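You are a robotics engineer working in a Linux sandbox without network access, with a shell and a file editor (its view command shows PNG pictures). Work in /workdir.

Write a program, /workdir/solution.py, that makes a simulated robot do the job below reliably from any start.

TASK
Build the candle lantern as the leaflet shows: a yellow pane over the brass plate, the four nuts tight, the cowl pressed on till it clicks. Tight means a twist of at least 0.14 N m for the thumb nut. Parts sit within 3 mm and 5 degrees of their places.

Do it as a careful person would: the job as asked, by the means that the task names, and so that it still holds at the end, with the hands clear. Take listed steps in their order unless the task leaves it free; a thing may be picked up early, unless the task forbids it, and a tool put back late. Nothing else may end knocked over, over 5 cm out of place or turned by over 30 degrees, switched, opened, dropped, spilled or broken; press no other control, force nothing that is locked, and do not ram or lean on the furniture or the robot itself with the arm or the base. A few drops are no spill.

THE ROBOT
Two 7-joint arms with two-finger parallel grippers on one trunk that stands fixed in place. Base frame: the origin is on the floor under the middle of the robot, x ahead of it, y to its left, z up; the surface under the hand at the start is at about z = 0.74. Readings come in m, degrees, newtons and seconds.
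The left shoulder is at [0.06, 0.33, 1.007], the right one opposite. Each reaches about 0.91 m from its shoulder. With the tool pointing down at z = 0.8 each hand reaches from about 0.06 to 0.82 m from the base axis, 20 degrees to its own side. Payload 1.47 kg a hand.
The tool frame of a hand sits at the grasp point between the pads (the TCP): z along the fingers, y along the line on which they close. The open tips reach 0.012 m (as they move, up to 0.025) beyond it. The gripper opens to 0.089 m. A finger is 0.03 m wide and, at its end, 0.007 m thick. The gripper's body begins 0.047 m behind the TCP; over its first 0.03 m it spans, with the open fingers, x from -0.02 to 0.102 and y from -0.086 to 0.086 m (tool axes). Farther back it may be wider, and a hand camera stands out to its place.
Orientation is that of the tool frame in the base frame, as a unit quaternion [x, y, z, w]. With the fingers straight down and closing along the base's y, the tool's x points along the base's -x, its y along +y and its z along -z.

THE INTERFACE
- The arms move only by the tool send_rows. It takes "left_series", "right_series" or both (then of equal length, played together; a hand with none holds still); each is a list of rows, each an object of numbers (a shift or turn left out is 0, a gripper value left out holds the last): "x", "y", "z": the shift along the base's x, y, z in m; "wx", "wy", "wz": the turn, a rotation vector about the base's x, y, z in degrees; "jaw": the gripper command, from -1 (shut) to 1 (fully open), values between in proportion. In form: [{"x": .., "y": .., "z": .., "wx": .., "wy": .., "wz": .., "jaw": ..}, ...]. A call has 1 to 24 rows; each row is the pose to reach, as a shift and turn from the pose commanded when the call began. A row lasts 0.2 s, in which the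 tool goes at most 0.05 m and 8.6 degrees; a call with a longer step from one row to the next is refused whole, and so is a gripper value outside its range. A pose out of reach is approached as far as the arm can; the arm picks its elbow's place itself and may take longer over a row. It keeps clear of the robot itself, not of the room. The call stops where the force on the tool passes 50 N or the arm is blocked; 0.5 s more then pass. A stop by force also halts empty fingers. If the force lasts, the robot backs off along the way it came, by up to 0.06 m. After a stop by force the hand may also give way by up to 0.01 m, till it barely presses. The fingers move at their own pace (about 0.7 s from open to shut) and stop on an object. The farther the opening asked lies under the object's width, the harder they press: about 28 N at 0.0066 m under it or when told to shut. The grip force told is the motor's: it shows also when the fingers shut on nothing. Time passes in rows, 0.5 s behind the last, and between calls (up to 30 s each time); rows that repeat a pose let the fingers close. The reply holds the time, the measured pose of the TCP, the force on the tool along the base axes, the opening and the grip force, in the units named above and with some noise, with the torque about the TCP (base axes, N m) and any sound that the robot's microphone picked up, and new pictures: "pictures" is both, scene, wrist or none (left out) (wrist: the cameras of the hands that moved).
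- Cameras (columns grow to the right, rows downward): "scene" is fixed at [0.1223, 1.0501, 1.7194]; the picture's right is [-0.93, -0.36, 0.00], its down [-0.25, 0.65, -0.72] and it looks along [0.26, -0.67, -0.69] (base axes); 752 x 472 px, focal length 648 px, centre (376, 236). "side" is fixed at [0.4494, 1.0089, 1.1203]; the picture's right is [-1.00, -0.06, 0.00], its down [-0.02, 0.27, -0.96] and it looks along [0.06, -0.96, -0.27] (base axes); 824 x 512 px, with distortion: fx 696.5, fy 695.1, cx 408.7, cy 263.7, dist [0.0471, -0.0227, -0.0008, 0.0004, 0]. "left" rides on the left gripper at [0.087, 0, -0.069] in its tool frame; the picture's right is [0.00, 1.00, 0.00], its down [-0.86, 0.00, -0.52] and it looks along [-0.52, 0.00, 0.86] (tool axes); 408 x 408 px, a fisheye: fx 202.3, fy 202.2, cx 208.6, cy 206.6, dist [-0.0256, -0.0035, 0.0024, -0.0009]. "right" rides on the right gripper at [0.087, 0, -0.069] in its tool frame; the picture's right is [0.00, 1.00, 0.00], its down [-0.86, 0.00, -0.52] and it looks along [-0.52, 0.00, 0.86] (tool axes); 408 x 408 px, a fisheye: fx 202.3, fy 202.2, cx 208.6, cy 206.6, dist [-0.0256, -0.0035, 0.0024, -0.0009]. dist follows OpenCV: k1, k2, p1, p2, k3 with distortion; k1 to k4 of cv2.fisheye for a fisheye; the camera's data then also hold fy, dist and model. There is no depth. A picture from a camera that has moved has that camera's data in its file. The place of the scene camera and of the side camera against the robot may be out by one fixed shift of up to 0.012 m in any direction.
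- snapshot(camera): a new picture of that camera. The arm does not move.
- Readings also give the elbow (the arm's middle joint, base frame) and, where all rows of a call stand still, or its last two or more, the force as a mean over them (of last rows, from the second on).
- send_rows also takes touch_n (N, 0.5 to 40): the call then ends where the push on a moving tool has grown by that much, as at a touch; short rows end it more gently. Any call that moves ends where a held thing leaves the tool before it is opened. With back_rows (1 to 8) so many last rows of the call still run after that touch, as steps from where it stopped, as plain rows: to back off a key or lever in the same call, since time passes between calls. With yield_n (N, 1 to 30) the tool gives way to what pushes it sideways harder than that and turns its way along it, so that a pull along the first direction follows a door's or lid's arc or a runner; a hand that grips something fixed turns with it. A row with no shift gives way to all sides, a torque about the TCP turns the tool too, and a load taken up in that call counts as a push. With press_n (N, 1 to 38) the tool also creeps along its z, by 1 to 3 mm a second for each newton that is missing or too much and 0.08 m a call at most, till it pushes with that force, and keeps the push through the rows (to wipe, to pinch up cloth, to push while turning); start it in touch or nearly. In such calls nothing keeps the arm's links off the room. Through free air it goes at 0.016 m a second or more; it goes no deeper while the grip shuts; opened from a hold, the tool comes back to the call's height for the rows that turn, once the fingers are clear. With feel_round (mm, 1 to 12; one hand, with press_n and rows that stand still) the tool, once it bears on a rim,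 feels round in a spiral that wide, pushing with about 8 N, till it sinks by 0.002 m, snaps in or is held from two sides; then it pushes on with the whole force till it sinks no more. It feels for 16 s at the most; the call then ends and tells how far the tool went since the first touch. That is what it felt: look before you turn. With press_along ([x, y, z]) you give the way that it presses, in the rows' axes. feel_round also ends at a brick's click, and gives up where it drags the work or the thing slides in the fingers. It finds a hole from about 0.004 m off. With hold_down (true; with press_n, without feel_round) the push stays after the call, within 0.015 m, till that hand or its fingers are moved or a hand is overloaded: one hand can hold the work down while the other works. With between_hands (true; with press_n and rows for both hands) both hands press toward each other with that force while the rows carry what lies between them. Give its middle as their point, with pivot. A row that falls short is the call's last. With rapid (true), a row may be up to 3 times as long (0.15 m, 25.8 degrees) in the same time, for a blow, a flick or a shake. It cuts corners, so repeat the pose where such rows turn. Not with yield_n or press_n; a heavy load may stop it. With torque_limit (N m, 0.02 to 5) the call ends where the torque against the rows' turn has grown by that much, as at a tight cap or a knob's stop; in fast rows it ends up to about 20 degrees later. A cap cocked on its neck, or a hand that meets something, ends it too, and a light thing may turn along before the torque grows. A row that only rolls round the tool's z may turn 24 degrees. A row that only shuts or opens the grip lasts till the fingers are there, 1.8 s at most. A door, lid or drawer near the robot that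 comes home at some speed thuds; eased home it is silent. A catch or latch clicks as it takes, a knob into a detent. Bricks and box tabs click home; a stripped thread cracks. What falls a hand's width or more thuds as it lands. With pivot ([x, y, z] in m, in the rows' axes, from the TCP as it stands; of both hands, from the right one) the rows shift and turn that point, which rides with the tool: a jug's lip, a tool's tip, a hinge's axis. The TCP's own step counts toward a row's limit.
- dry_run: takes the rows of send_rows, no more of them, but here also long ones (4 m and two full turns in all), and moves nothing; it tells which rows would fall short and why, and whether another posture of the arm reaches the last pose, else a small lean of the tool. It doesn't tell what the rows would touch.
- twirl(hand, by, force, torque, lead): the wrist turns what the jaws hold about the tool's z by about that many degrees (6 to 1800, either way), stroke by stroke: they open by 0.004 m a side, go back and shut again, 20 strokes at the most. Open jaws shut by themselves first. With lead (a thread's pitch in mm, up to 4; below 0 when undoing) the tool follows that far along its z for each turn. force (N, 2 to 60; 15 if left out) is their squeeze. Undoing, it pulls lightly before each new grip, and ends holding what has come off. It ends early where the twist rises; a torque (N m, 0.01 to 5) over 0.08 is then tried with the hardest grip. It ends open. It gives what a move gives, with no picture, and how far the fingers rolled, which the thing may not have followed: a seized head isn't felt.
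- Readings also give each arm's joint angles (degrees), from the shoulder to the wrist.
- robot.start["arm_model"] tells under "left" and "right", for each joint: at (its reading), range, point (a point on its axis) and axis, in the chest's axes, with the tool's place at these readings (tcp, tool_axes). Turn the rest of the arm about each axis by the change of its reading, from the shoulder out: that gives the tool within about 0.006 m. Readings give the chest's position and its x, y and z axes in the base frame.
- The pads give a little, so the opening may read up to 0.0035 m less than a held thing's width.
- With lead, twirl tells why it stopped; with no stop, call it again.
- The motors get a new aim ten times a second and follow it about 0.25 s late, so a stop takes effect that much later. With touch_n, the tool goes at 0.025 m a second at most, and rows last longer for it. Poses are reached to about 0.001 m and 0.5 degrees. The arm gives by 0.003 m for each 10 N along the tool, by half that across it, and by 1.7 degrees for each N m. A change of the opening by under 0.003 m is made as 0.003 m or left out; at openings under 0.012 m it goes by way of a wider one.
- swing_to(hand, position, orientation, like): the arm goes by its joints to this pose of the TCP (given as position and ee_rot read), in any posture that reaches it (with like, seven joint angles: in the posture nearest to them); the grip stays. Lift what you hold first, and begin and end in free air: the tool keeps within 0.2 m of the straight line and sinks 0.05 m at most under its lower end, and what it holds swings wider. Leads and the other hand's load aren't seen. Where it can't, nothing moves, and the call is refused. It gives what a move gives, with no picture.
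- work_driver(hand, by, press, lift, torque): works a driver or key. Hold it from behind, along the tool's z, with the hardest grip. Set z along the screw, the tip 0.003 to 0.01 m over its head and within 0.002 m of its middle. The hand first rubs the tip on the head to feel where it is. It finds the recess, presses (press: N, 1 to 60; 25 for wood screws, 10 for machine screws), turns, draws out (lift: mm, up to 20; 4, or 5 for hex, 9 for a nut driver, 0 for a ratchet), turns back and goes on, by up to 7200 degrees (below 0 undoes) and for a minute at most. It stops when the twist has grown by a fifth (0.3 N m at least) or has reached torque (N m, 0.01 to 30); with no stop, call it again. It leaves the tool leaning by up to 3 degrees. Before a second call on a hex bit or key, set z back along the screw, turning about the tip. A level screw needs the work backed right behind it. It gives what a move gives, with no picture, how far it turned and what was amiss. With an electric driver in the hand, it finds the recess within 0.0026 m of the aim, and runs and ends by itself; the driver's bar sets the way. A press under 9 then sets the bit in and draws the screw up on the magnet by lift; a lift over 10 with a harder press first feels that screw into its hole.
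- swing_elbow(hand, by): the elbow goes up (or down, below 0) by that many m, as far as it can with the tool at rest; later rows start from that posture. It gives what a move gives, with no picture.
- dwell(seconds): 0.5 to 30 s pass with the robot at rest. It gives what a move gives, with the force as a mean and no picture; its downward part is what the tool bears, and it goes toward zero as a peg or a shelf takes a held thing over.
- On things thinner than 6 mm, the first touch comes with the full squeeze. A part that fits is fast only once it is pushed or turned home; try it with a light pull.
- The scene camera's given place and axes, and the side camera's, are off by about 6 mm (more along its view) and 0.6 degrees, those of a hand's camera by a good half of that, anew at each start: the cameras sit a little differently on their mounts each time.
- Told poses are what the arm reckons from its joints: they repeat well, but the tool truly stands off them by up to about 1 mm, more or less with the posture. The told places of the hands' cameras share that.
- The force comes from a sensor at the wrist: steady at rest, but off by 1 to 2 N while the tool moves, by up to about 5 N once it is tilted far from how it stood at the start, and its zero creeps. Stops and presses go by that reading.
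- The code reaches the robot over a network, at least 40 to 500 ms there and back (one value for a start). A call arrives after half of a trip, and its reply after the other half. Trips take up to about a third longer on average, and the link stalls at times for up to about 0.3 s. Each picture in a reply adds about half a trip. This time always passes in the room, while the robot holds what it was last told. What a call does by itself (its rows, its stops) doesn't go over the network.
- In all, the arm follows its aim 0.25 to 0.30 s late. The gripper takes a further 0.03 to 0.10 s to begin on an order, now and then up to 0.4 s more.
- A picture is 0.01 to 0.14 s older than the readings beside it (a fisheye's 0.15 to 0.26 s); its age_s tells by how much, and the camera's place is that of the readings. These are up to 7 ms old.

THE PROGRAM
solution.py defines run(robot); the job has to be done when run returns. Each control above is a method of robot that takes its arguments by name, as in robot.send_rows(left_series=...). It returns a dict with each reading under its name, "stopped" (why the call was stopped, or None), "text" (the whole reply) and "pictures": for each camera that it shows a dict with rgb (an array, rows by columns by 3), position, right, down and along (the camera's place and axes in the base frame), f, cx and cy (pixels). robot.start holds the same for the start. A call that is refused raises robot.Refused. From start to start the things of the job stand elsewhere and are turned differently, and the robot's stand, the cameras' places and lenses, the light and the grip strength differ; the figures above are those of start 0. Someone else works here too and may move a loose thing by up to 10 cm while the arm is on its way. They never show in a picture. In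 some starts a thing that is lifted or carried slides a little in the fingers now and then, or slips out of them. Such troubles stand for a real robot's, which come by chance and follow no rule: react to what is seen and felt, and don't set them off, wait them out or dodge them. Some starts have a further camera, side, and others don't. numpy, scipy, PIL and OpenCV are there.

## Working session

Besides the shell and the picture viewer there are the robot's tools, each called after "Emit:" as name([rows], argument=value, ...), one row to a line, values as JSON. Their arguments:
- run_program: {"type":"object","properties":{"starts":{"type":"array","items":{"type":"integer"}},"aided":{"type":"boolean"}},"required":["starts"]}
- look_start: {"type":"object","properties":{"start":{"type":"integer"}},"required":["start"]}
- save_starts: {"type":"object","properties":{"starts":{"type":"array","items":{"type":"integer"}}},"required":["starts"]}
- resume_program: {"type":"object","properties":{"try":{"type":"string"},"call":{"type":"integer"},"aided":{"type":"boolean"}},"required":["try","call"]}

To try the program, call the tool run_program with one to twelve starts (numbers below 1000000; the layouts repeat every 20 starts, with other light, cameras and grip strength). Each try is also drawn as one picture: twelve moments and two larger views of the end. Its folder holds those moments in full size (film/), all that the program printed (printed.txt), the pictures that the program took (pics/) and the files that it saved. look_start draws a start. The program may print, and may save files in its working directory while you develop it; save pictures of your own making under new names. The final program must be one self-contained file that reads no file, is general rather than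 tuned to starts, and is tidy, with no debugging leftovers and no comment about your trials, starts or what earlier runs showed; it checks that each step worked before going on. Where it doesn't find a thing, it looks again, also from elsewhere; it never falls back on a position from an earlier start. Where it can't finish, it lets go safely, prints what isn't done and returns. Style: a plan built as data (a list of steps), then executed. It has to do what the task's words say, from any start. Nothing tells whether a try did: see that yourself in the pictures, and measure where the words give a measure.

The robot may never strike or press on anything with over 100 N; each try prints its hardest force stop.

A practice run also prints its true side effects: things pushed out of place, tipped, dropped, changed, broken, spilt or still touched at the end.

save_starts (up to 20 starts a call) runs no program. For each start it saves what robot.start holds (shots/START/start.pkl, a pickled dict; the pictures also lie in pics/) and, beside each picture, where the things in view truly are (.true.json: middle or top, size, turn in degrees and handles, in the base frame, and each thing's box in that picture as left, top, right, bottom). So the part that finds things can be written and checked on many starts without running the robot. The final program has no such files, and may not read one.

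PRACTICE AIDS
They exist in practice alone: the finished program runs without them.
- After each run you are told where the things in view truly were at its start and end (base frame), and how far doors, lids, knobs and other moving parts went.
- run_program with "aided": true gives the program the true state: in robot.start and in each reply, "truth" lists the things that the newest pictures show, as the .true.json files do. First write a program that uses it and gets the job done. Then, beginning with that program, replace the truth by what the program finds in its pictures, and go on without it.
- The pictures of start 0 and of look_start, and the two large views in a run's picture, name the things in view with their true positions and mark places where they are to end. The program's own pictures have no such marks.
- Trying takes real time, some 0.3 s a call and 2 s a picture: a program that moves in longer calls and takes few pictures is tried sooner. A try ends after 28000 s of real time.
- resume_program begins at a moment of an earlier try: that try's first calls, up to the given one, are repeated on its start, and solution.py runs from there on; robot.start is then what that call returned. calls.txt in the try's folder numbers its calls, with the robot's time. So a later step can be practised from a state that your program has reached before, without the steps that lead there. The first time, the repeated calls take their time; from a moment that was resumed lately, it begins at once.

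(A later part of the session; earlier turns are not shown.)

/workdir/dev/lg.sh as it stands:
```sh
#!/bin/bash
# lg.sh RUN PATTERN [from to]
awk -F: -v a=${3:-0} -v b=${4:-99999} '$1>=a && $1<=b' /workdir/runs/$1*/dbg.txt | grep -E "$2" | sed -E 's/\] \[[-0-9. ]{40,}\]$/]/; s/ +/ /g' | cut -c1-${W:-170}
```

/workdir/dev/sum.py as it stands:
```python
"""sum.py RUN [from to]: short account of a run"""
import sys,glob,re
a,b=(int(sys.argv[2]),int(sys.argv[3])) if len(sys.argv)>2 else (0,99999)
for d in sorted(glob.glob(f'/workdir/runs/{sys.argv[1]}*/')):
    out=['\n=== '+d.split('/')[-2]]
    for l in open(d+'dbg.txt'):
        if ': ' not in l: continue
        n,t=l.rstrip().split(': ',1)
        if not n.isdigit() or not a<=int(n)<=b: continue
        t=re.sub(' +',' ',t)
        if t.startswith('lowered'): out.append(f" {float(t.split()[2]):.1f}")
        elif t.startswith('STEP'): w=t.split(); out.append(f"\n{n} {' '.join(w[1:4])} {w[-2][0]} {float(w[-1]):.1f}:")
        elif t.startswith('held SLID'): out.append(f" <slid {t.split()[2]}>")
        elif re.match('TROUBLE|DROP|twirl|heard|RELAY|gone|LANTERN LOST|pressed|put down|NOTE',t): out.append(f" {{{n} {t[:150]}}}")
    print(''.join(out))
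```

Emit:
run_program(starts=[45,50,53,61,55,56,57,58,59,62,63,64])

```text
start 45: the program ran to its end; ended at 1235 s after 581 calls; force stops 0; side effects: none; picture: runs/018_start45/film.png
truly, at the start (base frame, m): lantern base middle [0.477, 0.109, 0.802], turned 80.0 degrees; candle dish middle [0.303, -0.055, 0.748], turned -92.0 degrees; stub candle middle [0.598, -0.167, 0.762], turned 113.0 degrees; grooved post middle [0.356, 0.265, 0.795], turned -93.0 degrees; yellow pane middle [0.486, 0.277, 0.791], turned -76.0 degrees; grooved post middle [0.354, 0.215, 0.795], turned 87.0 degrees; teal pane middle [0.52, 0.285, 0.791], turned -76.0 degrees; grooved post middle [0.352, 0.165, 0.795], turned -3.0 degrees; yellow pane middle [0.588, 0.302, 0.791], turned -76.0 degrees; grooved post middle [0.349, 0.115, 0.795], turned -93.0 degrees; teal pane middle [0.554, 0.294, 0.791], turned -76.0 degrees; top frame middle [0.472, -0.08, 0.745], turned 57.0 degrees; copper hood middle [0.308, -0.176, 0.765], turned 79.0 degrees; thumb nut middle [0.573, -0.261, 0.747], turned -136.0 degrees; thumb nut middle [0.294, -0.305, 0.747], turned 45.0 degrees; thumb nut middle [0.309, 0.017, 0.747], turned -173.0 degrees
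truly, at the end (base frame, m): lantern base middle [0.475, 0.111, 0.802], turned 77.0 degrees; candle dish middle [0.476, 0.111, 0.761], turned -44.0 degrees; stub candle middle [0.477, 0.111, 0.779], turned 131.0 degrees; grooved post middle [0.53, 0.145, 0.798], turned 167.0 degrees; yellow pane middle [0.52, 0.101, 0.799], turned -103.0 degrees; grooved post middle [0.42, 0.077, 0.798], turned -12.0 degrees; teal pane middle [0.486, 0.155, 0.799], turned -13.0 degrees; grooved post middle [0.51, 0.056, 0.798], turned 77.0 degrees; yellow pane middle [0.43, 0.121, 0.799], turned -103.0 degrees; grooved post middle [0.44, 0.166, 0.798], turned -103.0 degrees; teal pane middle [0.465, 0.067, 0.799], turned -13.0 degrees; top frame middle [0.475, 0.11, 0.848], turned 77.0 degrees; copper hood middle [0.308, -0.176, 0.765], turned 79.0 degrees; thumb nut middle [0.573, -0.261, 0.747], turned -136.0 degrees; thumb nut middle [0.294, -0.305, 0.747], turned 45.0 degrees; thumb nut middle [0.309, 0.017, 0.747], turned -173.0 degrees
trouble: the frame slipped out of the fingers
trouble: no frame is to be found
trouble: no frame is to be found
trouble: no frame is to be found
trouble: no frame is to be found
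trouble: no frame is to be found
Stopped, as no frame is to be found. Not done: the frame over the rods
SLID 0 hops 29 calls 581 real 753 cpu 86

start 50: the program ran to its end; ended at 241 s after 120 calls; force stops 0; side effects: none; picture: runs/018_start50/film.png
truly, at the start (base frame, m): lantern base middle [0.66, 0.191, 0.802], turned -163.0 degrees; candle dish middle [0.474, 0.222, 0.748], turned -92.0 degrees; stub candle middle [0.499, -0.085, 0.762], turned -5.0 degrees; grooved post middle [0.38, 0.53, 0.795], turned -74.0 degrees; yellow pane middle [0.524, 0.37, 0.791], turned -96.0 degrees; grooved post middle [0.394, 0.482, 0.795], turned 106.0 degrees; teal pane middle [0.559, 0.366, 0.791], turned -96.0 degrees; grooved post middle [0.408, 0.434, 0.795], turned 16.0 degrees; yellow pane middle [0.628, 0.358, 0.791], turned -96.0 degrees; grooved post middle [0.422, 0.386, 0.795], turned -74.0 degrees; teal pane middle [0.594, 0.362, 0.791], turned -96.0 degrees; top frame middle [0.655, -0.183, 0.745], turned 145.0 degrees; copper hood middle [0.611, -0.039, 0.765], turned -11.0 degrees; thumb nut middle [0.515, 0.023, 0.747], turned 72.0 degrees; thumb nut middle [0.469, 0.099, 0.747], turned -46.0 degrees; thumb nut middle [0.609, 0.067, 0.747], turned -35.0 degrees
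truly, at the end (base frame, m): lantern base middle [0.632, 0.152, 0.808], turned -163.0 degrees; candle dish middle [0.474, 0.222, 0.748], turned -92.0 degrees; stub candle middle [0.499, -0.085, 0.762], turned -5.0 degrees; grooved post middle [0.38, 0.53, 0.795], turned -74.0 degrees; yellow pane middle [0.524, 0.37, 0.791], turned -96.0 degrees; grooved post middle [0.394, 0.482, 0.795], turned 106.0 degrees; teal pane middle [0.559, 0.366, 0.791], turned -96.0 degrees; grooved post middle [0.408, 0.434, 0.795], turned 16.0 degrees; yellow pane middle [0.628, 0.358, 0.791], turned -96.0 degrees; grooved post middle [0.422, 0.386, 0.795], turned -74.0 degrees; teal pane middle [0.594, 0.362, 0.791], turned -96.0 degrees; top frame middle [0.655, -0.183, 0.745], turned 145.0 degrees; copper hood middle [0.611, -0.039, 0.765], turned -11.0 degrees; thumb nut middle [0.515, 0.023, 0.747], turned 72.0 degrees; thumb nut middle [0.469, 0.099, 0.747], turned -46.0 degrees; thumb nut middle [0.609, 0.067, 0.747], turned -35.0 degrees
trouble: the base slipped out of the fingers
trouble: the lantern is not to be found
trouble: the base is not where it was
trouble: the lantern is not to be found
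trouble: the base is not where it was
trouble: the lantern is not to be found
Stopped, as the lantern is not to be found. Not done: have the base within reach and find its brass plate
SLID 0 hops 0 calls 120 real 188 cpu 27

start 53: the program ran to its end; ended at 1747 s after 940 calls; force stops 0; side effects: none; picture: runs/018_start53/film.png
truly, at the start (base frame, m): lantern base middle [0.487, 0.073, 0.802], turned -126.0 degrees; candle dish middle [0.325, 0.147, 0.748], turned 14.0 degrees; stub candle middle [0.33, -0.228, 0.762], turned 6.0 degrees; grooved post middle [0.347, 0.45, 0.795], turned -57.0 degrees; yellow pane middle [0.506, 0.259, 0.791], turned -78.0 degrees; grooved post middle [0.374, 0.408, 0.795], turned 123.0 degrees; teal pane middle [0.54, 0.266, 0.791], turned -78.0 degrees; grooved post middle [0.402, 0.366, 0.795], turned 33.0 degrees; yellow pane middle [0.608, 0.28, 0.791], turned -78.0 degrees; grooved post middle [0.429, 0.324, 0.795], turned -57.0 degrees; teal pane middle [0.574, 0.273, 0.791], turned -78.0 degrees; top frame middle [0.395, -0.348, 0.745], turned 83.0 degrees; copper hood middle [0.628, -0.248, 0.765], turned -151.0 degrees; thumb nut middle [0.305, -0.118, 0.747], turned 15.0 degrees; thumb nut middle [0.429, -0.15, 0.747], turned 112.0 degrees; thumb nut middle [0.25, 0.114, 0.747], turned -98.0 degrees
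truly, at the end (base frame, m): lantern base middle [0.489, 0.07, 0.802], turned -130.0 degrees; candle dish middle [0.488, 0.069, 0.761], turned 5.0 degrees; stub candle middle [0.488, 0.069, 0.779], turned 26.0 degrees; grooved post middle [0.554, 0.076, 0.798], turned 140.0 degrees; yellow pane middle [0.453, 0.099, 0.799], turned 50.0 degrees; grooved post middle [0.483, 0.135, 0.798], turned -130.0 degrees; teal pane middle [0.46, 0.035, 0.799], turned -40.0 degrees; grooved post middle [0.495, 0.005, 0.798], turned 50.0 degrees; yellow pane middle [0.524, 0.04, 0.799], turned 50.0 degrees; grooved post middle [0.424, 0.064, 0.798], turned -40.0 degrees; teal pane middle [0.518, 0.106, 0.799], turned -39.0 degrees; top frame middle [0.489, 0.07, 0.848], turned 140.0 degrees; copper hood middle [0.489, 0.07, 0.871], turned -130.0 degrees; thumb nut middle [0.554, 0.076, 0.86], turned -26.0 degrees; thumb nut middle [0.495, 0.005, 0.86], turned 67.0 degrees; thumb nut middle [0.483, 0.135, 0.86], turned -143.0 degrees
trouble: the nut is not where it was
SLID 2 hops 36 calls 940 real 1283 cpu 112

start 61: the program ran to its end; ended at 2372 s after 1094 calls; force stops 0; side effects: none; picture: runs/018_start61/film.png
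truly, at the start (base frame, m): lantern base middle [0.718, 0.059, 0.802], turned -64.0 degrees; candle dish middle [0.495, 0.025, 0.748], turned 112.0 degrees; stub candle middle [0.672, -0.319, 0.762], turned -106.0 degrees; grooved post middle [0.472, 0.363, 0.795], turned -79.0 degrees; yellow pane middle [0.604, 0.236, 0.791], turned -103.0 degrees; grooved post middle [0.482, 0.314, 0.795], turned 101.0 degrees; teal pane middle [0.638, 0.227, 0.791], turned -103.0 degrees; grooved post middle [0.492, 0.265, 0.795], turned 11.0 degrees; yellow pane middle [0.706, 0.211, 0.791], turned -103.0 degrees; grooved post middle [0.502, 0.216, 0.795], turned -79.0 degrees; teal pane middle [0.672, 0.219, 0.791], turned -103.0 degrees; top frame middle [0.665, -0.138, 0.745], turned -67.0 degrees; copper hood middle [0.487, -0.335, 0.765], turned -110.0 degrees; thumb nut middle [0.474, -0.204, 0.747], turned -60.0 degrees; thumb nut middle [0.534, -0.122, 0.747], turned 23.0 degrees; thumb nut middle [0.428, 0.153, 0.747], turned -54.0 degrees
truly, at the end (base frame, m): lantern base middle [0.61, 0.091, 0.802], turned -80.0 degrees; candle dish middle [0.61, 0.091, 0.761], turned 5.0 degrees; stub candle middle [0.61, 0.091, 0.779], turned -95.0 degrees; grooved post middle [0.556, 0.128, 0.798], turned -80.0 degrees; yellow pane middle [0.648, 0.099, 0.799], turned 110.0 degrees; grooved post middle [0.663, 0.054, 0.798], turned 100.0 degrees; teal pane middle [0.601, 0.136, 0.799], turned -169.0 degrees; grooved post middle [0.572, 0.037, 0.798], turned 10.0 degrees; yellow pane middle [0.564, 0.082, 0.799], turned 100.0 degrees; grooved post middle [0.647, 0.144, 0.798], turned -172.0 degrees; teal pane middle [0.618, 0.046, 0.799], turned -169.0 degrees; top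 frame middle [0.61, 0.09, 0.848], turned 10.0 degrees; copper hood middle [0.61, 0.088, 0.875], turned -81.0 degrees; thumb nut middle [0.572, 0.037, 0.86], turned -80.0 degrees; thumb nut middle [0.556, 0.128, 0.86], turned -6.0 degrees; thumb nut middle [0.663, 0.053, 0.86], turned -48.0 degrees
trouble: the hood slipped out of the fingers
SLID 6 hops 51 calls 1094 real 1527 cpu 126

start 55: the program ran to its end; ended at 1812 s after 871 calls; force stops 0; side effects: none; picture: runs/018_start55/film.png
truly, at the start (base frame, m): lantern base middle [0.523, 0.221, 0.802], turned -24.0 degrees; candle dish middle [0.289, 0.219, 0.748], turned 163.0 degrees; stub candle middle [0.444, 0.101, 0.762], turned -91.0 degrees; grooved post middle [0.265, 0.473, 0.795], turned -81.0 degrees; yellow pane middle [0.459, 0.411, 0.791], turned -105.0 degrees; grooved post middle [0.273, 0.423, 0.795], turned 99.0 degrees; teal pane middle [0.493, 0.402, 0.791], turned -105.0 degrees; grooved post middle [0.281, 0.374, 0.795], turned 9.0 degrees; yellow pane middle [0.561, 0.384, 0.791], turned -105.0 degrees; grooved post middle [0.289, 0.325, 0.795], turned -81.0 degrees; teal pane middle [0.527, 0.393, 0.791], turned -105.0 degrees; top frame middle [0.43, -0.013, 0.745], turned -172.0 degrees; copper hood middle [0.329, -0.205, 0.765], turned -5.0 degrees; thumb nut middle [0.581, -0.088, 0.747], turned -168.0 degrees; thumb nut middle [0.292, -0.048, 0.747], turned -177.0 degrees; thumb nut middle [0.246, -0.244, 0.747], turned 150.0 degrees
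truly, at the end (base frame, m): lantern base middle [0.538, 0.222, 0.802], turned -34.0 degrees; candle dish middle [0.538, 0.221, 0.761], turned -171.0 degrees; stub candle middle [0.538, 0.221, 0.779], turned -63.0 degrees; grooved post middle [0.602, 0.234, 0.798], turned 145.0 degrees; yellow pane middle [0.513, 0.184, 0.799], turned 145.0 degrees; grooved post middle [0.474, 0.21, 0.798], turned -34.0 degrees; teal pane middle [0.501, 0.248, 0.799], turned -124.0 degrees; grooved post middle [0.526, 0.286, 0.798], turned -124.0 degrees; yellow pane middle [0.564, 0.26, 0.799], turned 145.0 degrees; grooved post middle [0.55, 0.158, 0.798], turned 55.0 degrees; teal pane middle [0.576, 0.196, 0.799], turned -124.0 degrees; top frame middle [0.538, 0.222, 0.848], turned -125.0 degrees; copper hood middle [0.539, 0.222, 0.871], turned 54.0 degrees; thumb nut middle [0.55, 0.158, 0.86], turned 179.0 degrees; thumb nut middle [0.474, 0.21, 0.86], turned -158.0 degrees; thumb nut middle [0.526, 0.286, 0.86], turned 116.0 degrees
SLID 0 hops 32 calls 871 real 1268 cpu 107

start 56: the program ran to its end; ended at 1757 s after 896 calls; force stops 0; side effects: none; picture: runs/018_start56/film.png
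truly, at the start (base frame, m): lantern base middle [0.414, 0.007, 0.802], turned -106.0 degrees; candle dish middle [0.561, 0.133, 0.748], turned 154.0 degrees; stub candle middle [0.474, -0.315, 0.762], turned 107.0 degrees; grooved post middle [0.329, 0.361, 0.795], turned -76.0 degrees; yellow pane middle [0.448, 0.246, 0.791], turned -72.0 degrees; grooved post middle [0.341, 0.313, 0.795], turned 104.0 degrees; teal pane middle [0.482, 0.256, 0.791], turned -72.0 degrees; grooved post middle [0.353, 0.264, 0.795], turned 14.0 degrees; yellow pane middle [0.548, 0.278, 0.791], turned -72.0 degrees; grooved post middle [0.365, 0.216, 0.795], turned -76.0 degrees; teal pane middle [0.515, 0.267, 0.791], turned -72.0 degrees; top frame middle [0.613, -0.17, 0.745], turned 54.0 degrees; copper hood middle [0.376, -0.413, 0.765], turned -93.0 degrees; thumb nut middle [0.55, -0.291, 0.747], turned -24.0 degrees; thumb nut middle [0.607, -0.309, 0.747], turned -23.0 degrees; thumb nut middle [0.4, -0.189, 0.747], turned 97.0 degrees
truly, at the end (base frame, m): lantern base middle [0.424, 0.004, 0.802], turned -110.0 degrees; candle dish middle [0.423, 0.005, 0.761], turned -167.0 degrees; stub candle middle [0.423, 0.005, 0.779], turned 178.0 degrees; grooved post middle [0.483, 0.031, 0.798], turned 160.0 degrees; yellow pane middle [0.467, -0.013, 0.799], turned -110.0 degrees; grooved post middle [0.451, -0.055, 0.798], turned 70.0 degrees; teal pane middle [0.407, -0.04, 0.799], turned -21.0 degrees; grooved post middle [0.365, -0.023, 0.798], turned -21.0 degrees; yellow pane middle [0.381, 0.02, 0.799], turned -110.0 degrees; grooved post middle [0.397, 0.063, 0.798], turned -110.0 degrees; teal pane middle [0.44, 0.047, 0.799], turned -20.0 degrees; top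 frame middle [0.424, 0.004, 0.848], turned 70.0 degrees; copper hood middle [0.424, 0.004, 0.871], turned -21.0 degrees; thumb nut middle [0.364, -0.023, 0.86], turned -21.0 degrees; thumb nut middle [0.397, 0.063, 0.86], turned -18.0 degrees; thumb nut middle [0.451, -0.055, 0.86], turned 70.0 degrees
SLID 0 hops 33 calls 896 real 1278 cpu 109

start 57: the program ran to its end; ended at 1804 s after 936 calls; force stops 0; side effects: none; picture: runs/018_start57/film.png
truly, at the start (base frame, m): lantern base middle [0.362, 0.24, 0.802], turned -71.0 degrees; candle dish middle [0.344, 0.106, 0.748], turned 38.0 degrees; stub candle middle [0.403, -0.024, 0.762], turned 94.0 degrees; grooved post middle [0.376, 0.536, 0.795], turned -84.0 degrees; yellow pane middle [0.473, 0.44, 0.791], turned -120.0 degrees; grooved post middle [0.381, 0.486, 0.795], turned 96.0 degrees; teal pane middle [0.503, 0.423, 0.791], turned -120.0 degrees; grooved post middle [0.387, 0.437, 0.795], turned 6.0 degrees; yellow pane middle [0.564, 0.388, 0.791], turned -120.0 degrees; grooved post middle [0.392, 0.387, 0.795], turned -84.0 degrees; teal pane middle [0.533, 0.405, 0.791], turned -120.0 degrees; top frame middle [0.562, 0.008, 0.745], turned 171.0 degrees; copper hood middle [0.568, 0.238, 0.765], turned -83.0 degrees; thumb nut middle [0.348, -0.165, 0.747], turned -96.0 degrees; thumb nut middle [0.381, -0.084, 0.747], turned 161.0 degrees; thumb nut middle [0.454, 0.065, 0.747], turned -70.0 degrees
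truly, at the end (base frame, m): lantern base middle [0.373, 0.244, 0.802], turned -84.0 degrees; candle dish middle [0.373, 0.243, 0.761], turned 75.0 degrees; stub candle middle [0.373, 0.243, 0.779], turned 41.0 degrees; grooved post middle [0.423, 0.203, 0.798], turned 97.0 degrees; yellow pane middle [0.419, 0.249, 0.799], turned 96.0 degrees; grooved post middle [0.322, 0.285, 0.798], turned -83.0 degrees; teal pane middle [0.367, 0.29, 0.799], turned -174.0 degrees; grooved post middle [0.332, 0.193, 0.798], turned 6.0 degrees; yellow pane middle [0.327, 0.239, 0.799], turned 96.0 degrees; grooved post middle [0.414, 0.295, 0.798], turned -173.0 degrees; teal pane middle [0.378, 0.199, 0.799], turned -174.0 degrees; top frame middle [0.374, 0.244, 0.848], turned -174.0 degrees; copper hood middle [0.373, 0.244, 0.871], turned -83.0 degrees; thumb nut middle [0.423, 0.204, 0.86], turned -96.0 degrees; thumb nut middle [0.413, 0.295, 0.86], turned 158.0 degrees; thumb nut middle [0.322, 0.285, 0.86], turned -100.0 degrees
SLID 0 hops 38 calls 936 real 1263 cpu 109

start 58: the program ran to its end; ended at 955 s after 485 calls; force stops 0; side effects: none; picture: runs/018_start58/film.png
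truly, at the start (base frame, m): lantern base middle [0.4, 0.136, 0.802], turned -17.0 degrees; candle dish middle [0.412, -0.06, 0.748], turned 176.0 degrees; stub candle middle [0.677, 0.178, 0.762], turned -150.0 degrees; grooved post middle [0.336, 0.406, 0.795], turned -75.0 degrees; yellow pane middle [0.439, 0.369, 0.791], turned -93.0 degrees; grooved post middle [0.35, 0.358, 0.795], turned 105.0 degrees; teal pane middle [0.474, 0.367, 0.791], turned -93.0 degrees; grooved post middle [0.363, 0.31, 0.795], turned 15.0 degrees; yellow pane middle [0.543, 0.363, 0.791], turned -93.0 degrees; grooved post middle [0.376, 0.261, 0.795], turned -75.0 degrees; teal pane middle [0.509, 0.365, 0.791], turned -93.0 degrees; top frame middle [0.561, -0.064, 0.745], turned -13.0 degrees; copper hood middle [0.755, -0.239, 0.765], turned 101.0 degrees; thumb nut middle [0.412, -0.171, 0.747], turned -78.0 degrees; thumb nut middle [0.601, 0.192, 0.747], turned 163.0 degrees; thumb nut middle [0.514, 0.093, 0.747], turned -34.0 degrees
truly, at the end (base frame, m): lantern base middle [0.402, 0.137, 0.802], turned -17.0 degrees; candle dish middle [0.402, 0.137, 0.761], turned -170.0 degrees; stub candle middle [0.402, 0.137, 0.779], turned -108.0 degrees; grooved post middle [0.371, 0.195, 0.798], turned -107.0 degrees; yellow pane middle [0.415, 0.181, 0.799], turned 162.0 degrees; grooved post middle [0.459, 0.166, 0.798], turned 163.0 degrees; teal pane middle [0.446, 0.123, 0.799], turned 72.0 degrees; grooved post middle [0.432, 0.079, 0.798], turned 73.0 degrees; yellow pane middle [0.388, 0.092, 0.799], turned 162.0 degrees; grooved post middle [0.344, 0.107, 0.798], turned -17.0 degrees; teal pane middle [0.466, 0.22, 0.75], turned 162.0 degrees; top frame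 middle [0.561, -0.064, 0.745], turned -13.0 degrees; copper hood middle [0.755, -0.239, 0.765], turned 101.0 degrees; thumb nut middle [0.412, -0.171, 0.747], turned -78.0 degrees; thumb nut middle [0.601, 0.192, 0.747], turned 163.0 degrees; thumb nut middle [0.514, 0.093, 0.747], turned -34.0 degrees
trouble: the teal pane slipped out of the fingers
trouble: no teal pane is to be found
trouble: no teal pane is to be found
trouble: no teal pane is to be found
trouble: no teal pane is to be found
trouble: no teal pane is to be found
trouble: no teal pane is to be found
Stopped, as no teal pane is to be found. Not done: teal pane 2 into its grooves
SLID 1 hops 13 calls 485 real 615 cpu 87

start 59: the program ran to its end; ended at 2263 s after 1015 calls; force stops 0; side effects: none; picture: runs/018_start59/film.png
truly, at the start (base frame, m): lantern base middle [0.35, 0.043, 0.802], turned 2.0 degrees; candle dish middle [0.347, 0.195, 0.748], turned -11.0 degrees; stub candle middle [0.476, -0.179, 0.762], turned 57.0 degrees; grooved post middle [0.323, 0.47, 0.795], turned -75.0 degrees; yellow pane middle [0.466, 0.316, 0.791], turned -125.0 degrees; grooved post middle [0.336, 0.422, 0.795], turned 105.0 degrees; teal pane middle [0.495, 0.296, 0.791], turned -125.0 degrees; grooved post middle [0.348, 0.373, 0.795], turned 15.0 degrees; yellow pane middle [0.552, 0.255, 0.791], turned -125.0 degrees; grooved post middle [0.361, 0.325, 0.795], turned -75.0 degrees; teal pane middle [0.523, 0.276, 0.791], turned -125.0 degrees; top frame middle [0.572, 0.01, 0.745], turned -74.0 degrees; copper hood middle [0.445, -0.353, 0.765], turned -166.0 degrees; thumb nut middle [0.323, -0.225, 0.747], turned -39.0 degrees; thumb nut middle [0.355, -0.169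, 0.747], turned -61.0 degrees; thumb nut middle [0.398, -0.089, 0.747], turned -41.0 degrees
truly, at the end (base frame, m): lantern base middle [0.351, 0.054, 0.802], turned -12.0 degrees; candle dish middle [0.351, 0.053, 0.761], turned -45.0 degrees; stub candle middle [0.351, 0.053, 0.779], turned 106.0 degrees; grooved post middle [0.406, 0.089, 0.798], turned 168.0 degrees; yellow pane middle [0.342, 0.009, 0.799], turned 168.0 degrees; grooved post middle [0.386, -0.001, 0.798], turned 77.0 degrees; teal pane middle [0.306, 0.063, 0.799], turned 78.0 degrees; grooved post middle [0.297, 0.019, 0.798], turned -12.0 degrees; yellow pane middle [0.361, 0.099, 0.799], turned 168.0 degrees; grooved post middle [0.316, 0.108, 0.798], turned -101.0 degrees; teal pane middle [0.396, 0.044, 0.799], turned 78.0 degrees; top frame middle [0.351, 0.053, 0.848], turned -12.0 degrees; copper hood middle [0.351, 0.054, 0.871], turned -102.0 degrees; thumb nut middle [0.316, 0.108, 0.86], turned -52.0 degrees; thumb nut middle [0.296, 0.018, 0.86], turned -90.0 degrees; thumb nut middle [0.386, -0.001, 0.86], turned -93.0 degrees
trouble: the yellow pane is not where it was
trouble: the nut slipped out of the fingers
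trouble: the hood slipped out of the fingers
SLID 0 hops 39 calls 1015 real 1509 cpu 112

start 62: the program ran to its end; ended at 1096 s after 599 calls; force stops 0; side effects: none; picture: runs/018_start62/film.png
truly, at the start (base frame, m): lantern base middle [0.457, 0.171, 0.802], turned 81.0 degrees; candle dish middle [0.316, 0.041, 0.748], turned -37.0 degrees; stub candle middle [0.433, -0.208, 0.762], turned 33.0 degrees; grooved post middle [0.288, 0.472, 0.795], turned -80.0 degrees; yellow pane middle [0.47, 0.319, 0.791], turned -53.0 degrees; grooved post middle [0.297, 0.422, 0.795], turned 100.0 degrees; teal pane middle [0.498, 0.34, 0.791], turned -53.0 degrees; grooved post middle [0.306, 0.373, 0.795], turned 10.0 degrees; yellow pane middle [0.554, 0.382, 0.791], turned -53.0 degrees; grooved post middle [0.315, 0.324, 0.795], turned -80.0 degrees; teal pane middle [0.526, 0.361, 0.791], turned -53.0 degrees; top frame middle [0.474, -0.03, 0.745], turned 10.0 degrees; copper hood middle [0.33, -0.319, 0.765], turned -51.0 degrees; thumb nut middle [0.28, -0.02, 0.747], turned -104.0 degrees; thumb nut middle [0.338, -0.142, 0.747], turned -121.0 degrees; thumb nut middle [0.64, -0.146, 0.747], turned 141.0 degrees
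truly, at the end (base frame, m): lantern base middle [0.456, 0.173, 0.802], turned 82.0 degrees; candle dish middle [0.457, 0.173, 0.761], turned -45.0 degrees; stub candle middle [0.457, 0.173, 0.779], turned 112.0 degrees; grooved post middle [0.494, 0.121, 0.798], turned 82.0 degrees; yellow pane middle [0.41, 0.18, 0.799], turned -98.0 degrees; grooved post middle [0.508, 0.211, 0.798], turned 172.0 degrees; teal pane middle [0.461, 0.218, 0.799], turned -9.0 degrees; grooved post middle [0.416, 0.225, 0.798], turned -98.0 degrees; yellow pane middle [0.501, 0.166, 0.799], turned -99.0 degrees; grooved post middle [0.404, 0.134, 0.798], turned -8.0 degrees; teal pane middle [0.562, 0.434, 0.758], turned -49.0 degrees; top frame middle [0.474, -0.03, 0.745], turned 10.0 degrees; copper hood middle [0.33, -0.319, 0.765], turned -51.0 degrees; thumb nut middle [0.28, -0.02, 0.747], turned -104.0 degrees; thumb nut middle [0.338, -0.142, 0.747], turned -121.0 degrees; thumb nut middle [0.64, -0.146, 0.747], turned 141.0 degrees
trouble: the teal pane slipped out of the fingers
trouble: no teal pane is to be found
trouble: no teal pane is to be found
trouble: no teal pane is to be found
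trouble: no teal pane is to be found
trouble: no teal pane is to be found
Stopped, as no teal pane is to be found. Not done: teal pane 2 into its grooves
SLID 6 hops 52 calls 599 real 738 cpu 74

start 63: the program ran to its end; ended at 1989 s after 1055 calls; force stops 0; side effects: none; picture: runs/018_start63/film.png
truly, at the start (base frame, m): lantern base middle [0.595, 0.031, 0.802], turned 121.0 degrees; candle dish middle [0.368, -0.044, 0.748], turned 125.0 degrees; stub candle middle [0.431, -0.122, 0.762], turned -28.0 degrees; grooved post middle [0.366, 0.27, 0.795], turned -76.0 degrees; yellow pane middle [0.482, 0.219, 0.791], turned -101.0 degrees; grooved post middle [0.379, 0.221, 0.795], turned 104.0 degrees; teal pane middle [0.516, 0.212, 0.791], turned -101.0 degrees; grooved post middle [0.391, 0.173, 0.795], turned 14.0 degrees; yellow pane middle [0.585, 0.198, 0.791], turned -101.0 degrees; grooved post middle [0.403, 0.124, 0.795], turned -76.0 degrees; teal pane middle [0.55, 0.205, 0.791], turned -101.0 degrees; top frame middle [0.55, -0.235, 0.745], turned -78.0 degrees; copper hood middle [0.345, -0.371, 0.765], turned -43.0 degrees; thumb nut middle [0.327, 0.023, 0.747], turned 42.0 degrees; thumb nut middle [0.366, -0.242, 0.747], turned -111.0 degrees; thumb nut middle [0.597, -0.108, 0.747], turned 150.0 degrees
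truly, at the end (base frame, m): lantern base middle [0.6, 0.034, 0.802], turned 118.0 degrees; candle dish middle [0.6, 0.033, 0.761], turned 129.0 degrees; stub candle middle [0.6, 0.033, 0.779], turned -29.0 degrees; grooved post middle [0.662, 0.015, 0.798], turned 118.0 degrees; yellow pane middle [0.641, 0.056, 0.799], turned -62.0 degrees; grooved post middle [0.581, -0.029, 0.798], turned 28.0 degrees; teal pane middle [0.622, -0.007, 0.799], turned 29.0 degrees; grooved post middle [0.537, 0.052, 0.798], turned -61.0 degrees; yellow pane middle [0.56, 0.012, 0.799], turned -61.0 degrees; grooved post middle [0.619, 0.096, 0.798], turned -152.0 degrees; teal pane middle [0.578, 0.074, 0.799], turned 28.0 degrees; top frame middle [0.6, 0.034, 0.848], turned -62.0 degrees; copper hood middle [0.6, 0.033, 0.871], turned 27.0 degrees; thumb nut middle [0.581, -0.029, 0.86], turned -29.0 degrees; thumb nut middle [0.538, 0.052, 0.86], turned -119.0 degrees; thumb nut middle [0.619, 0.096, 0.86], turned 150.0 degrees
trouble: the dish is not where it was
trouble: the yellow pane is not where it was
SLID 0 hops 47 calls 1055 real 1423 cpu 114

start 64: the program ran to its end; ended at 1885 s after 895 calls; force stops 0; side effects: none; picture: runs/018_start64/film.png
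truly, at the start (base frame, m): lantern base middle [0.688, 0.046, 0.802], turned 143.0 degrees; candle dish middle [0.362, 0.12, 0.748], turned -169.0 degrees; stub candle middle [0.453, 0.102, 0.762], turned -23.0 degrees; grooved post middle [0.429, 0.365, 0.795], turned -90.0 degrees; yellow pane middle [0.502, 0.258, 0.791], turned -107.0 degrees; grooved post middle [0.429, 0.315, 0.795], turned 90.0 degrees; teal pane middle [0.536, 0.248, 0.791], turned -107.0 degrees; grooved post middle [0.429, 0.265, 0.795], turned 0.0 degrees; yellow pane middle [0.603, 0.227, 0.791], turned -107.0 degrees; grooved post middle [0.429, 0.215, 0.795], turned -90.0 degrees; teal pane middle [0.569, 0.237, 0.791], turned -107.0 degrees; top frame middle [0.571, -0.132, 0.745], turned -100.0 degrees; copper hood middle [0.507, -0.395, 0.765], turned -89.0 degrees; thumb nut middle [0.388, -0.012, 0.747], turned -54.0 degrees; thumb nut middle [0.758, -0.272, 0.747], turned 152.0 degrees; thumb nut middle [0.486, -0.022, 0.747], turned 97.0 degrees
truly, at the end (base frame, m): lantern base middle [0.633, 0.092, 0.802], turned 147.0 degrees; candle dish middle [0.632, 0.092, 0.761], turned -87.0 degrees; stub candle middle [0.633, 0.092, 0.779], turned 8.0 degrees; grooved post middle [0.697, 0.105, 0.798], turned 147.0 degrees; yellow pane middle [0.607, 0.054, 0.799], turned 146.0 degrees; grooved post middle [0.646, 0.029, 0.798], turned 57.0 degrees; teal pane middle [0.594, 0.117, 0.799], turned -123.0 degrees; grooved post middle [0.619, 0.155, 0.798], turned -123.0 degrees; yellow pane middle [0.658, 0.13, 0.799], turned 147.0 degrees; grooved post middle [0.57, 0.079, 0.798], turned -33.0 degrees; teal pane middle [0.672, 0.067, 0.799], turned -124.0 degrees; top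 frame middle [0.633, 0.091, 0.848], turned -33.0 degrees; copper hood middle [0.507, -0.395, 0.765], turned -89.0 degrees; thumb nut middle [0.697, 0.105, 0.86], turned -62.0 degrees; thumb nut middle [0.646, 0.028, 0.86], turned 12.0 degrees; thumb nut middle [0.569, 0.079, 0.86], turned 59.0 degrees
trouble: the dish is not where it was
trouble: the nut slipped out of the fingers
trouble: the nut is not between the fingers
trouble: the nut slipped out of the fingers
trouble: the nut slipped out of the fingers
trouble: the nut is not between the fingers
trouble: the nut is not between the fingers
trouble: the nut is not between the fingers
trouble: the nut is not between the fingers
trouble: the nut is not between the fingers
trouble: the nut is not between the fingers
Stopped, as the nut is not between the fingers. Not done: nut 4 tight
SLID 3 hops 24 calls 895 real 1231 cpu 122
```

```bash
cd /workdir && python dev/sum.py 018_start45 480 600 | cut -c1-900; python dev/sum.py 018_start50 | cut -c1-1500;  python dev/sum.py 018_start61 | cut -c1-600; python dev/sum.py 018_start64 500 900| cut -c1-1500; for s in 45 50 58 59 61 62 64; do echo $s; W=120 bash dev/lg.sh 018_start$s "DROP|LIFT" | grep -B1 DROP; done
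```

```text
=== 018_start45 {508 NOTE seek ['frame']} {508 TROUBLE Moved no frame is to be found} {544 NOTE seek ['frame']} {544 TROUBLE Moved no frame is to be found} {580 NOTE seek ['frame']} {580 TROUBLE Moved no frame is to be found}

=== 018_start50 {23 RELAY base left 0.7081 0 [0.62 0.2 ]} {35 DROP base 0 [0.63 0.13 0.98]} {35 TROUBLE Dropped the base slipped out of the fingers} {44 LANTERN LOST [ [660.25 188. 739.86] yaw 17.66 n [-0.01 -0.09] sup 0.11/2213]} {53 LANTERN LOST [ [633.61 147.37 740.17] yaw 16.20 n [0.2 0.31] sup 0.35/2272]} {53 LANTERN LOST [ [630.24 157.39 740.58] yaw 17.09 n [0.08 0.07] sup 0.31/2311]} {53 LANTERN LOST [ [641.93 130.38 740.14] yaw 17.13 n [ 0.05 -0.09] sup 0.19/2091]} {53 LANTERN LOST [ [621.02 143.12 740.07] yaw 19.26 n [ 0.03 -0.04] sup 0.20/2040]} {61 LANTERN LOST [ [634.24 147.04 740.13] yaw 18.05 n [0. 0.03] sup 0.37/1117]} {61 LANTERN LOST [ [654.26 152.56 739.97] yaw 19.24 n [0.01 0.04] sup 0.21/920]} {61 LANTERN LOST [ [619.73 140.43 739.87] yaw 20.36 n [-0.06 0.05] sup 0.19/1157]} {61 LANTERN LOST [ [632.17 158.86 740.26] yaw 17.54 n [ 0.05 -0.02] sup 0.34/1080]} {61 TROUBLE Trouble the lantern is not to be found} {61 RELAY base left 0.6957 0 [0.62 0.2 ]} {63 LANTERN LOST [ [660.24 189.94 740.07] yaw 16.38 n [0.02 0. ] sup 0.10/668]} {63 TROUBLE Moved the base is not where it was} {71 LANTERN LOST [ [660.7 191. 740.21] yaw 15.84 n [0.06 0.04] sup 0.10/1960]} {80 LANTERN LOST [ [633.04 147.74 740.01] yaw 16.81 n [0.16 0.49] sup 0.34/2333]} {80 LANTERN LOST [ [630.56 157.71 740.46] yaw 17.52 n [0.11 0.14] sup 0.31/2312]} {80 LANTERN LOST [ [640.15 128.84 740.33] yaw 15.89 n [-0. -0.] sup 0.19/2175]} {80 LANTERN LOST [ [622.07 140.1 740.1 ] yaw 19.02 n [0.02 0.01] 

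=== 018_start61 {23 RELAY base left 2.59 0 [0.59 0.09]} {38 put down, short 0.8261}
69 dish - - l 3.8: -0.5
94 candle - - r 3.7: -0.0
122 post - - l 1.7: 109.0 -0.2
146 post - - l 1.5: 0.6 0.6
169 post - - l 2.0: 3.0 3.0
194 post - - l 1.5: 109.5 2.6
218 yellow pane - l 3.8: <slid 8> <slid 6> 87.2 87.4 92.0 88.9 92.0 92.3 91.9 96.9 97.2 <slid 24> 80.0 79.8 80.1 80.0 80.0 80.1 80.1 79.9 80.1 <slid 27> 75.7 -7.1 {341 LANTERN LOST [ [596.15 91.62 739.91] yaw 114.47 n [-0.14 -0.17] sup 0.29/695]}
349 yellow pane - l 4.7: 1.7
372 teal pane - l 3.7: <slid 12> <slid 12> 0.6
398 teal pane - l 1.6: 0.5
418 frame - - r 1.2: 0.4
442 nut - - l 2.9: 3.9 -0.6 {536 NOTE nut True 2092 [-0.13 -1.09 -0.12]}
536 nut - - l 3.5: 4.8 -0.2 {640 NOTE nut True 2023 [ 0.97 -2.07 -2.48]}
640 nut - - r 3.0: 4.6 3.4 4.9 7.6 7.7 7.7 7.8 0.5 {770 NOTE nut True 2025 [-1.36 -0.14 -0.59]} {770 RELAY nut right 3.119 24 [ 0.62 -0.08]} {784 put down, short -0.1373}
786 nut - - l 5.1: 3.9 -0.5 {879 NOTE nut True 2033 [ 0.26 -0.01 -1.17]} {904 NOTE nut True 0 [ 0.05 -0.32 -0.69]} {929 NOTE nut True 0 [ 1.14 -2.28 -2.06]} {958 NOTE nut True 0 [ 0.1 -0.32 -0.18]} {983 NOTE nut True 0 [ 0.4 -0.13 -0.86]} {983 RELAY hood right 0.6991 0 [ 0.49 -0.2 ]} {997 DROP hood 0 [ 0.49 -0.19 0.81]} {997 TROUBLE Dropped the hood slipped out of the fingers} {1009 NOTE seek [hood [ 493.06 -207.48 740.51] yaw -17.54 n [-0.02 0.04] sup 0.91/826] []} {1009 RELAY hood right 0.6846 0 [ 0.49 -0.2 ]} {1021 put down, short 1.233}
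1023 hood - - l 2.4: 0.2 0.2 {1047 RELAY cowl right 3.816 24 [ 0.62 -0.06]} {1061 put down, short 0.6366}
1063 cowl - - l 3.9: 0.3 {1085 heard snap} {1085 pressed True [610.8 89.4 917.4] [-5.5 3.2 20.8] ['heard: snap']}

=== 018_start64 {544 TROUBLE Moved the nut is not between the fingers} {555 LANTERN LOST [ [609.18 86.28 740.15] yaw -36.43 n [-0.16 -0.03] sup 0.14/2346]} {567 NOTE seek [nut [ 757.63 -272.08 739.91] yaw -0.50 n [0. 0.] sup 0.98/105] [nut [522.85 27.35 740.01] yaw -0.50 n [ 0. -0.01] sup 0.86/148] []} {596 NOTE nut True 38 [-1.23 1.27 -0.41]} {596 RELAY nut left 3.365 12 [0.51 0.02]} {610 put down, short -0.3336}
612 nut - - l 3.8: 4.2 -0.7 {713 NOTE nut True 2058 [ 0.62 0.42 -1.79]} {713 RELAY nut right 1.885 12 [ 0.69 -0.27]} {727 heard thud} {727 DROP nut 0 [ 0.68 -0.27 0.89]} {727 TROUBLE Dropped the nut slipped out of the fingers} {738 NOTE seek [nut [ 684.07 -269.64 740.01] yaw -0.50 n [-0.01 -0.01] sup 0.90/190] []}
738 nut - - r 4.6: {748 DROP nut 0 [ 0.68 -0.27 0.92]} {748 TROUBLE Dropped the nut slipped out of the fingers} {758 NOTE seek [nut [ 646.98 -257.68 739.76] yaw -0.50 n [ 0. -0.01] sup 0.70/187] []}
758 nut - - r 4.6: <slid 3> -8.3 {791 TROUBLE Moved the nut is not between the fingers} {800 NOTE seek []} {812 TROUBLE Moved the nut is not between the fingers} {820 NOTE seek []} {832 TROUBLE Moved the nut is not between the fingers} {840 NOTE seek []} {852 TROUBLE Moved the nut is not between the fingers} {860 NOTE seek []} {872 TROUBLE Moved the nut is not between the fingers} {880 NOTE seek []} {892 TROUBLE Moved the nut is not between the fingers}
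45
386: LIFT frame 800.8 [ 0.45 -0.12 0.77]
392: DROP frame 0 [0.47 0.07 0.9 ]
50
33: LIFT base 77.9 [0.63 0.13 0.85]
35: DROP base 0 [0.63 0.13 0.98]
58
244: LIFT teal pane 468.8 [0.51 0.36 0.82]
247: DROP teal pane 0 [0.47 0.22 0.97]
59
604: LIFT nut 1455 [ 0.32 -0.23 0.77]
606: DROP nut 0 [ 0.32 -0.23 0.93]
--
945: LIFT hood 2122 [ 0.44 -0.35 0.8 ]
948: DROP hood 0 [ 0.39 -0.11 0.96]
61
993: LIFT hood 2133 [ 0.49 -0.34 0.8 ]
997: DROP hood 0 [ 0.49 -0.19 0.81]
62
447: LIFT teal pane 772.7 [0.52 0.36 0.82]
449: DROP teal pane 0 [0.52 0.36 0.97]
64
364: LIFT nut 787.7 [ 0.39 -0.01 0.77]
365: DROP nut 0 [ 0.39 -0.01 0.79]
--
723: LIFT nut 1527 [ 0.75 -0.27 0.77]
727: DROP nut 0 [ 0.68 -0.27 0.89]
746: LIFT nut 1574 [ 0.68 -0.27 0.77]
748: DROP nut 0 [ 0.68 -0.27 0.92]
```

View /workdir/runs/018_start62/film.png

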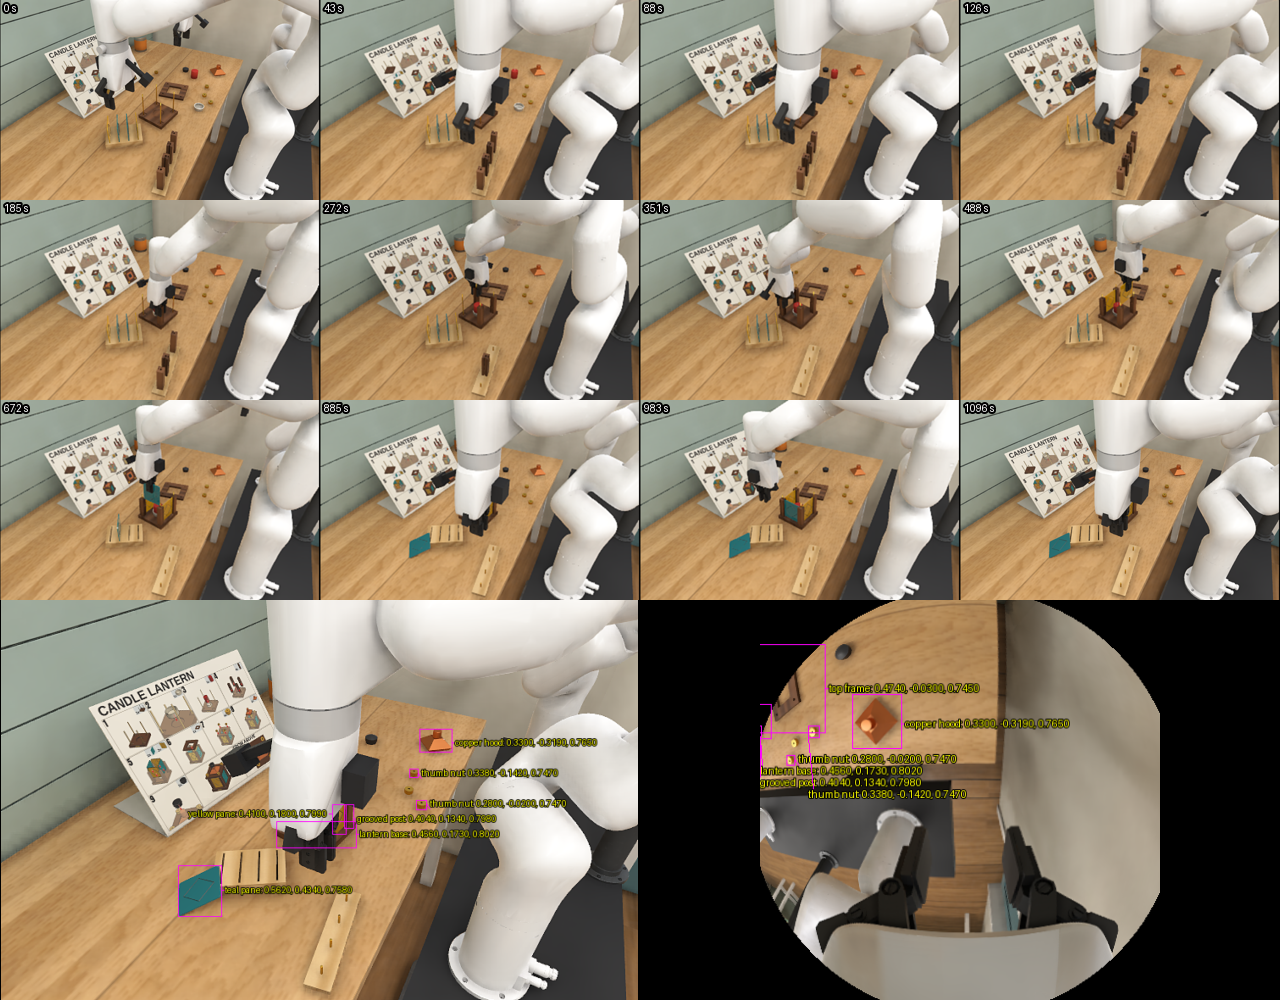

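```bash
cd /workdir && W=190 bash dev/lg.sh 018_start61 "held|error|confirm|probe|felt|LOST" 218 349; echo; W=190 bash dev/lg.sh 018_start61 "held|error|confirm|probe|felt|lowered|settled" 1023 1047; cat dev/show.py; cat dev/eng.py
```

```text
218: confirm [post [614.92 152.16 753.09] yaw -153.81 n [-0.01 0.21] sup 0.63/70] 0.86 [-0.07 -0.22 -0.15 0.16 -0.05 0. ]
218: probe post 0 0.4839 0.6286 70
218: probe post 3 0.693 0.6286 70
218: probe post 6 0.901 0.5753 73
230: held SLID 8 [0.71 0.06 6.35] [yellow pane [ 0.64 0.06 81.2 ] yaw -179.79 n [0.46 0.04] sup 0.98/172]
230: error [ 0.11 1.27 -129.96] [-0.18 0.08 0.3 ]
233: held SLID 6 [0.3 0.01 6.46] [yellow pane [ 0.24 0.01 81.3 ] yaw -179.83 n [ 0.6 -0.04] sup 0.91/198]
233: error [ -0.25 -0.06 -92.4 ] [ 0.26 -0.02 -0.3 ]
284: held SLID 24 [-0.29 -0.1 23.94] [yellow pane [-0.35 -0.1 98.78] yaw -179.80 n [0.4 0.01] sup 0.89/209]
284: error [ -0.64 -1.84 -85. ] [0.26 0.37 0.11]
332: held SLID 27 [-0.22 -0.24 27.38] [yellow pane [ -0.28 -0.24 102.23] yaw -179.61 n [ 0.29 -0.05] sup 0.90/207]
332: error [ -0.38 -1.95 -87.54] [ 0.38 -0.12 -0.46]
336: felt ['the left tool went since the first touch: [-0.0015, -0.0036, -0.0799]']
341: LANTERN LOST [ [596.15 91.62 739.91] yaw 114.47 n [-0.14 -0.17] sup 0.29/695]
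349: confirm [yellow pane [643.27 105.44 756.26] yaw -72.54 n [-0.07 0.01] sup 0.41/217] 0.65 [-1.48 -0.22 -0.4 0.01 -0.01 0.1 ]
349: probe yellow pane 0 2.664 0.3409 88
349: probe yellow pane 3 3.537 0.4538 130
349: probe yellow pane 6 4.331 0.4809 131

1037: held 0 [-0. -0.08 -0.34] [hood [-0.17 -0.08 57.73] yaw 134.80 n [0.19 0.05] sup 0.94/201]
1037: error [ 0.46 0.07 -50.51] [-0.17 -0.19 0.02]
1040: held 0 [-0.05 -0.07 -0.19] [hood [-0.21 -0.07 57.88] yaw 134.62 n [0.11 0.07] sup 0.91/202]
1040: error [ 0.46 -0.18 -12.5 ] [ 0.17 0.55 -0.26]
1042: settled 2 0.07132 [-0.15 -0.08 -0.01]
1043: lowered, short 0.1985 [ 1. -0.5 1. ] [0.04 0.15 0.05] True
1043: lowered, short 0.1985 [ 1. -0.5 1. ] [0.04 0.15 0.05] True
1047: confirm [hood [609.63 90.8 846.26] yaw 9.98 n [-0.01 -0.04] sup 0.69/262] 0.86 [ 0.19 -0.05 -0.18 0. 0. -0.23]
1047: probe hood 0 -0.4745 0.7379 290
1047: probe hood 3 -0.3885 0.7448 290
1047: probe hood 6 -0.2606 0.7615 327
exec(open('/workdir/dev/eng.py').read())
L=load(sys.argv[1]); box=eval(sys.argv[2]); ids=[int(a) for a in sys.argv[3:]]
ids=[next(j for j in range(i,-1,-1) if isinstance(L[j][2],dict) and L[j][2]['pictures']) for i in ids]
sheet([raw(L,i,box,420) for i in ids],min(3,len(ids)))
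import pickle,json,glob,sys,time
def dbg(*a): pass
S6=None
for f in sorted(glob.glob('/workdir/src/*.py')): exec(open(f).read())
S6=np.array([1e3,1e3,1e3,57.3,57.3,57.3])
np.set_printoptions(suppress=True,precision=2,linewidth=200)
def load(run): return pickle.load(open(glob.glob(f'/workdir/runs/{run}*/log.pkl')[0],'rb'))
def logview(L,i,mount,hand=None):
    r=L[i][2]; hand=hand or [h for h in r['pictures'] if h in('left','right')][0]; p=r['pictures'][hand]
    j=i
    while hand+'_position' not in L[j][2]: j-=1
    axes=Rotation.from_matrix(np.c_[p['right'],p['down'],p['along']]).as_matrix()
    return View(p,compose(axes@MOUNT[:3,:3].T,L[j][2][hand+'_position']),mount[hand] if isinstance(mount,dict) else mount,L[j][2][hand+'_finger_gap'])
def raw(L,i,box=None,size=500):
    r=L[i][2]; im=np.asarray(list(r['pictures'].values())[0]['rgb'])[:,:,::-1]
    if box: im=im[box[1]-box[2]:box[1]+box[2],box[0]-box[2]:box[0]+box[2]]
    im=cv2.resize(im,(size,size),interpolation=cv2.INTER_CUBIC); cv2.putText(im,str(i),(5,20),0,0.6,(255,255,255),2); return im
def draw(view,bodies,others=(),k=3,crop=True,size=None):
    im=cv2.resize(view.rgb[:,:,::-1],None,fx=k,fy=k,interpolation=cv2.INTER_CUBIC).clip(0,255).astype(np.uint8); allp=[]
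    for e in edges_of(view,bodies,others):
        px=e.locate()[1]; allp.append(px)
        for p,b in zip(px,e.border):
            q=np.round((p+0.5)*k-0.5).astype(int); cv2.circle(im,(int(q[0]),int(q[1])),0 if k<5 else 1,(0,255,0) if b else (255,255,0),-1)
    if crop and allp:
        a=np.vstack(allp); c=(a.min(0)+a.max(0))/2; r=(a.max(0)-a.min(0)).max()/2+8
        x0,y0=np.maximum((c-r)*k,0).astype(int); im=im[y0:y0+int(2*r*k),x0:x0+int(2*r*k)]
    return cv2.resize(im,(size,size),interpolation=cv2.INTER_CUBIC) if size else im
def sheet(ims,cols,name='a'):
    h=max(i.shape[0] for i in ims); w=max(i.shape[1] for i in ims); rows=-(-len(ims)//cols)
    S=np.zeros((rows*h,cols*w,3),np.uint8)
    for n,i in enumerate(ims): S[n//cols*h:n//cols*h+i.shape[0],n%cols*w:n%cols*w+i.shape[1]]=i
    cv2.imwrite(f'/workdir/dev/{name}.png',S)
KINDS={k.name:k for k in list(globals().values()) if isinstance(k,Kind)}
def states(run): return pickle.load(open(glob.glob(f'/workdir/runs/{run}*/states.pkl')[0],'rb'))
def _fmt(a):
    if isinstance(a,Body):
        return f"[{getattr(getattr(a,'kind',None),'name','')} {(a.value[:3,3]*1000).round(2)} yaw {yaw_of(a.value):.2f} n {(a.value[:2,2]*57.3).round(2)} sup {a.support:.2f}/{a.count}]"
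    if isinstance(a,float): return f"{a:.4g}"
    return str(a)
def show(*a): print(" ".join(_fmt(x) for x in a))
TN={'lantern base':'base','candle dish':'dish','stub candle':'candle','grooved post':'post','yellow pane':'yellow pane','teal pane':'teal pane','top frame':'frame','copper hood':'hood','thumb nut':'nut'}
def truth(start):
    out={}
    for f in glob.glob(f'/workdir/shots/{start%20}/pics/*.true.json'):
        for t in json.load(open(f))['things']:
            if t['name'] in TN: out[(t['name'],*t['centre'])]=(KINDS[TN[t['name']]],pose(*t['centre'][:2],t['foot_top_z'][0],t['yaw']))
    return list(out.values())
def survey_views(d):
    L=pickle.load(open(d+'/log.pkl','rb')); M={h:Unknown(MOUNT,4*MM,0.4) for h in('left','right')}
    return [logview(L,i,M) for i in range(1,len(L)) if L[i][0]=='snapshot'],M
SURVEYS=sorted(glob.glob('/workdir/runs/013_*')+glob.glob('/workdir/runs/006_*'))
def startof(d): return int(d.split('start')[-1])
```

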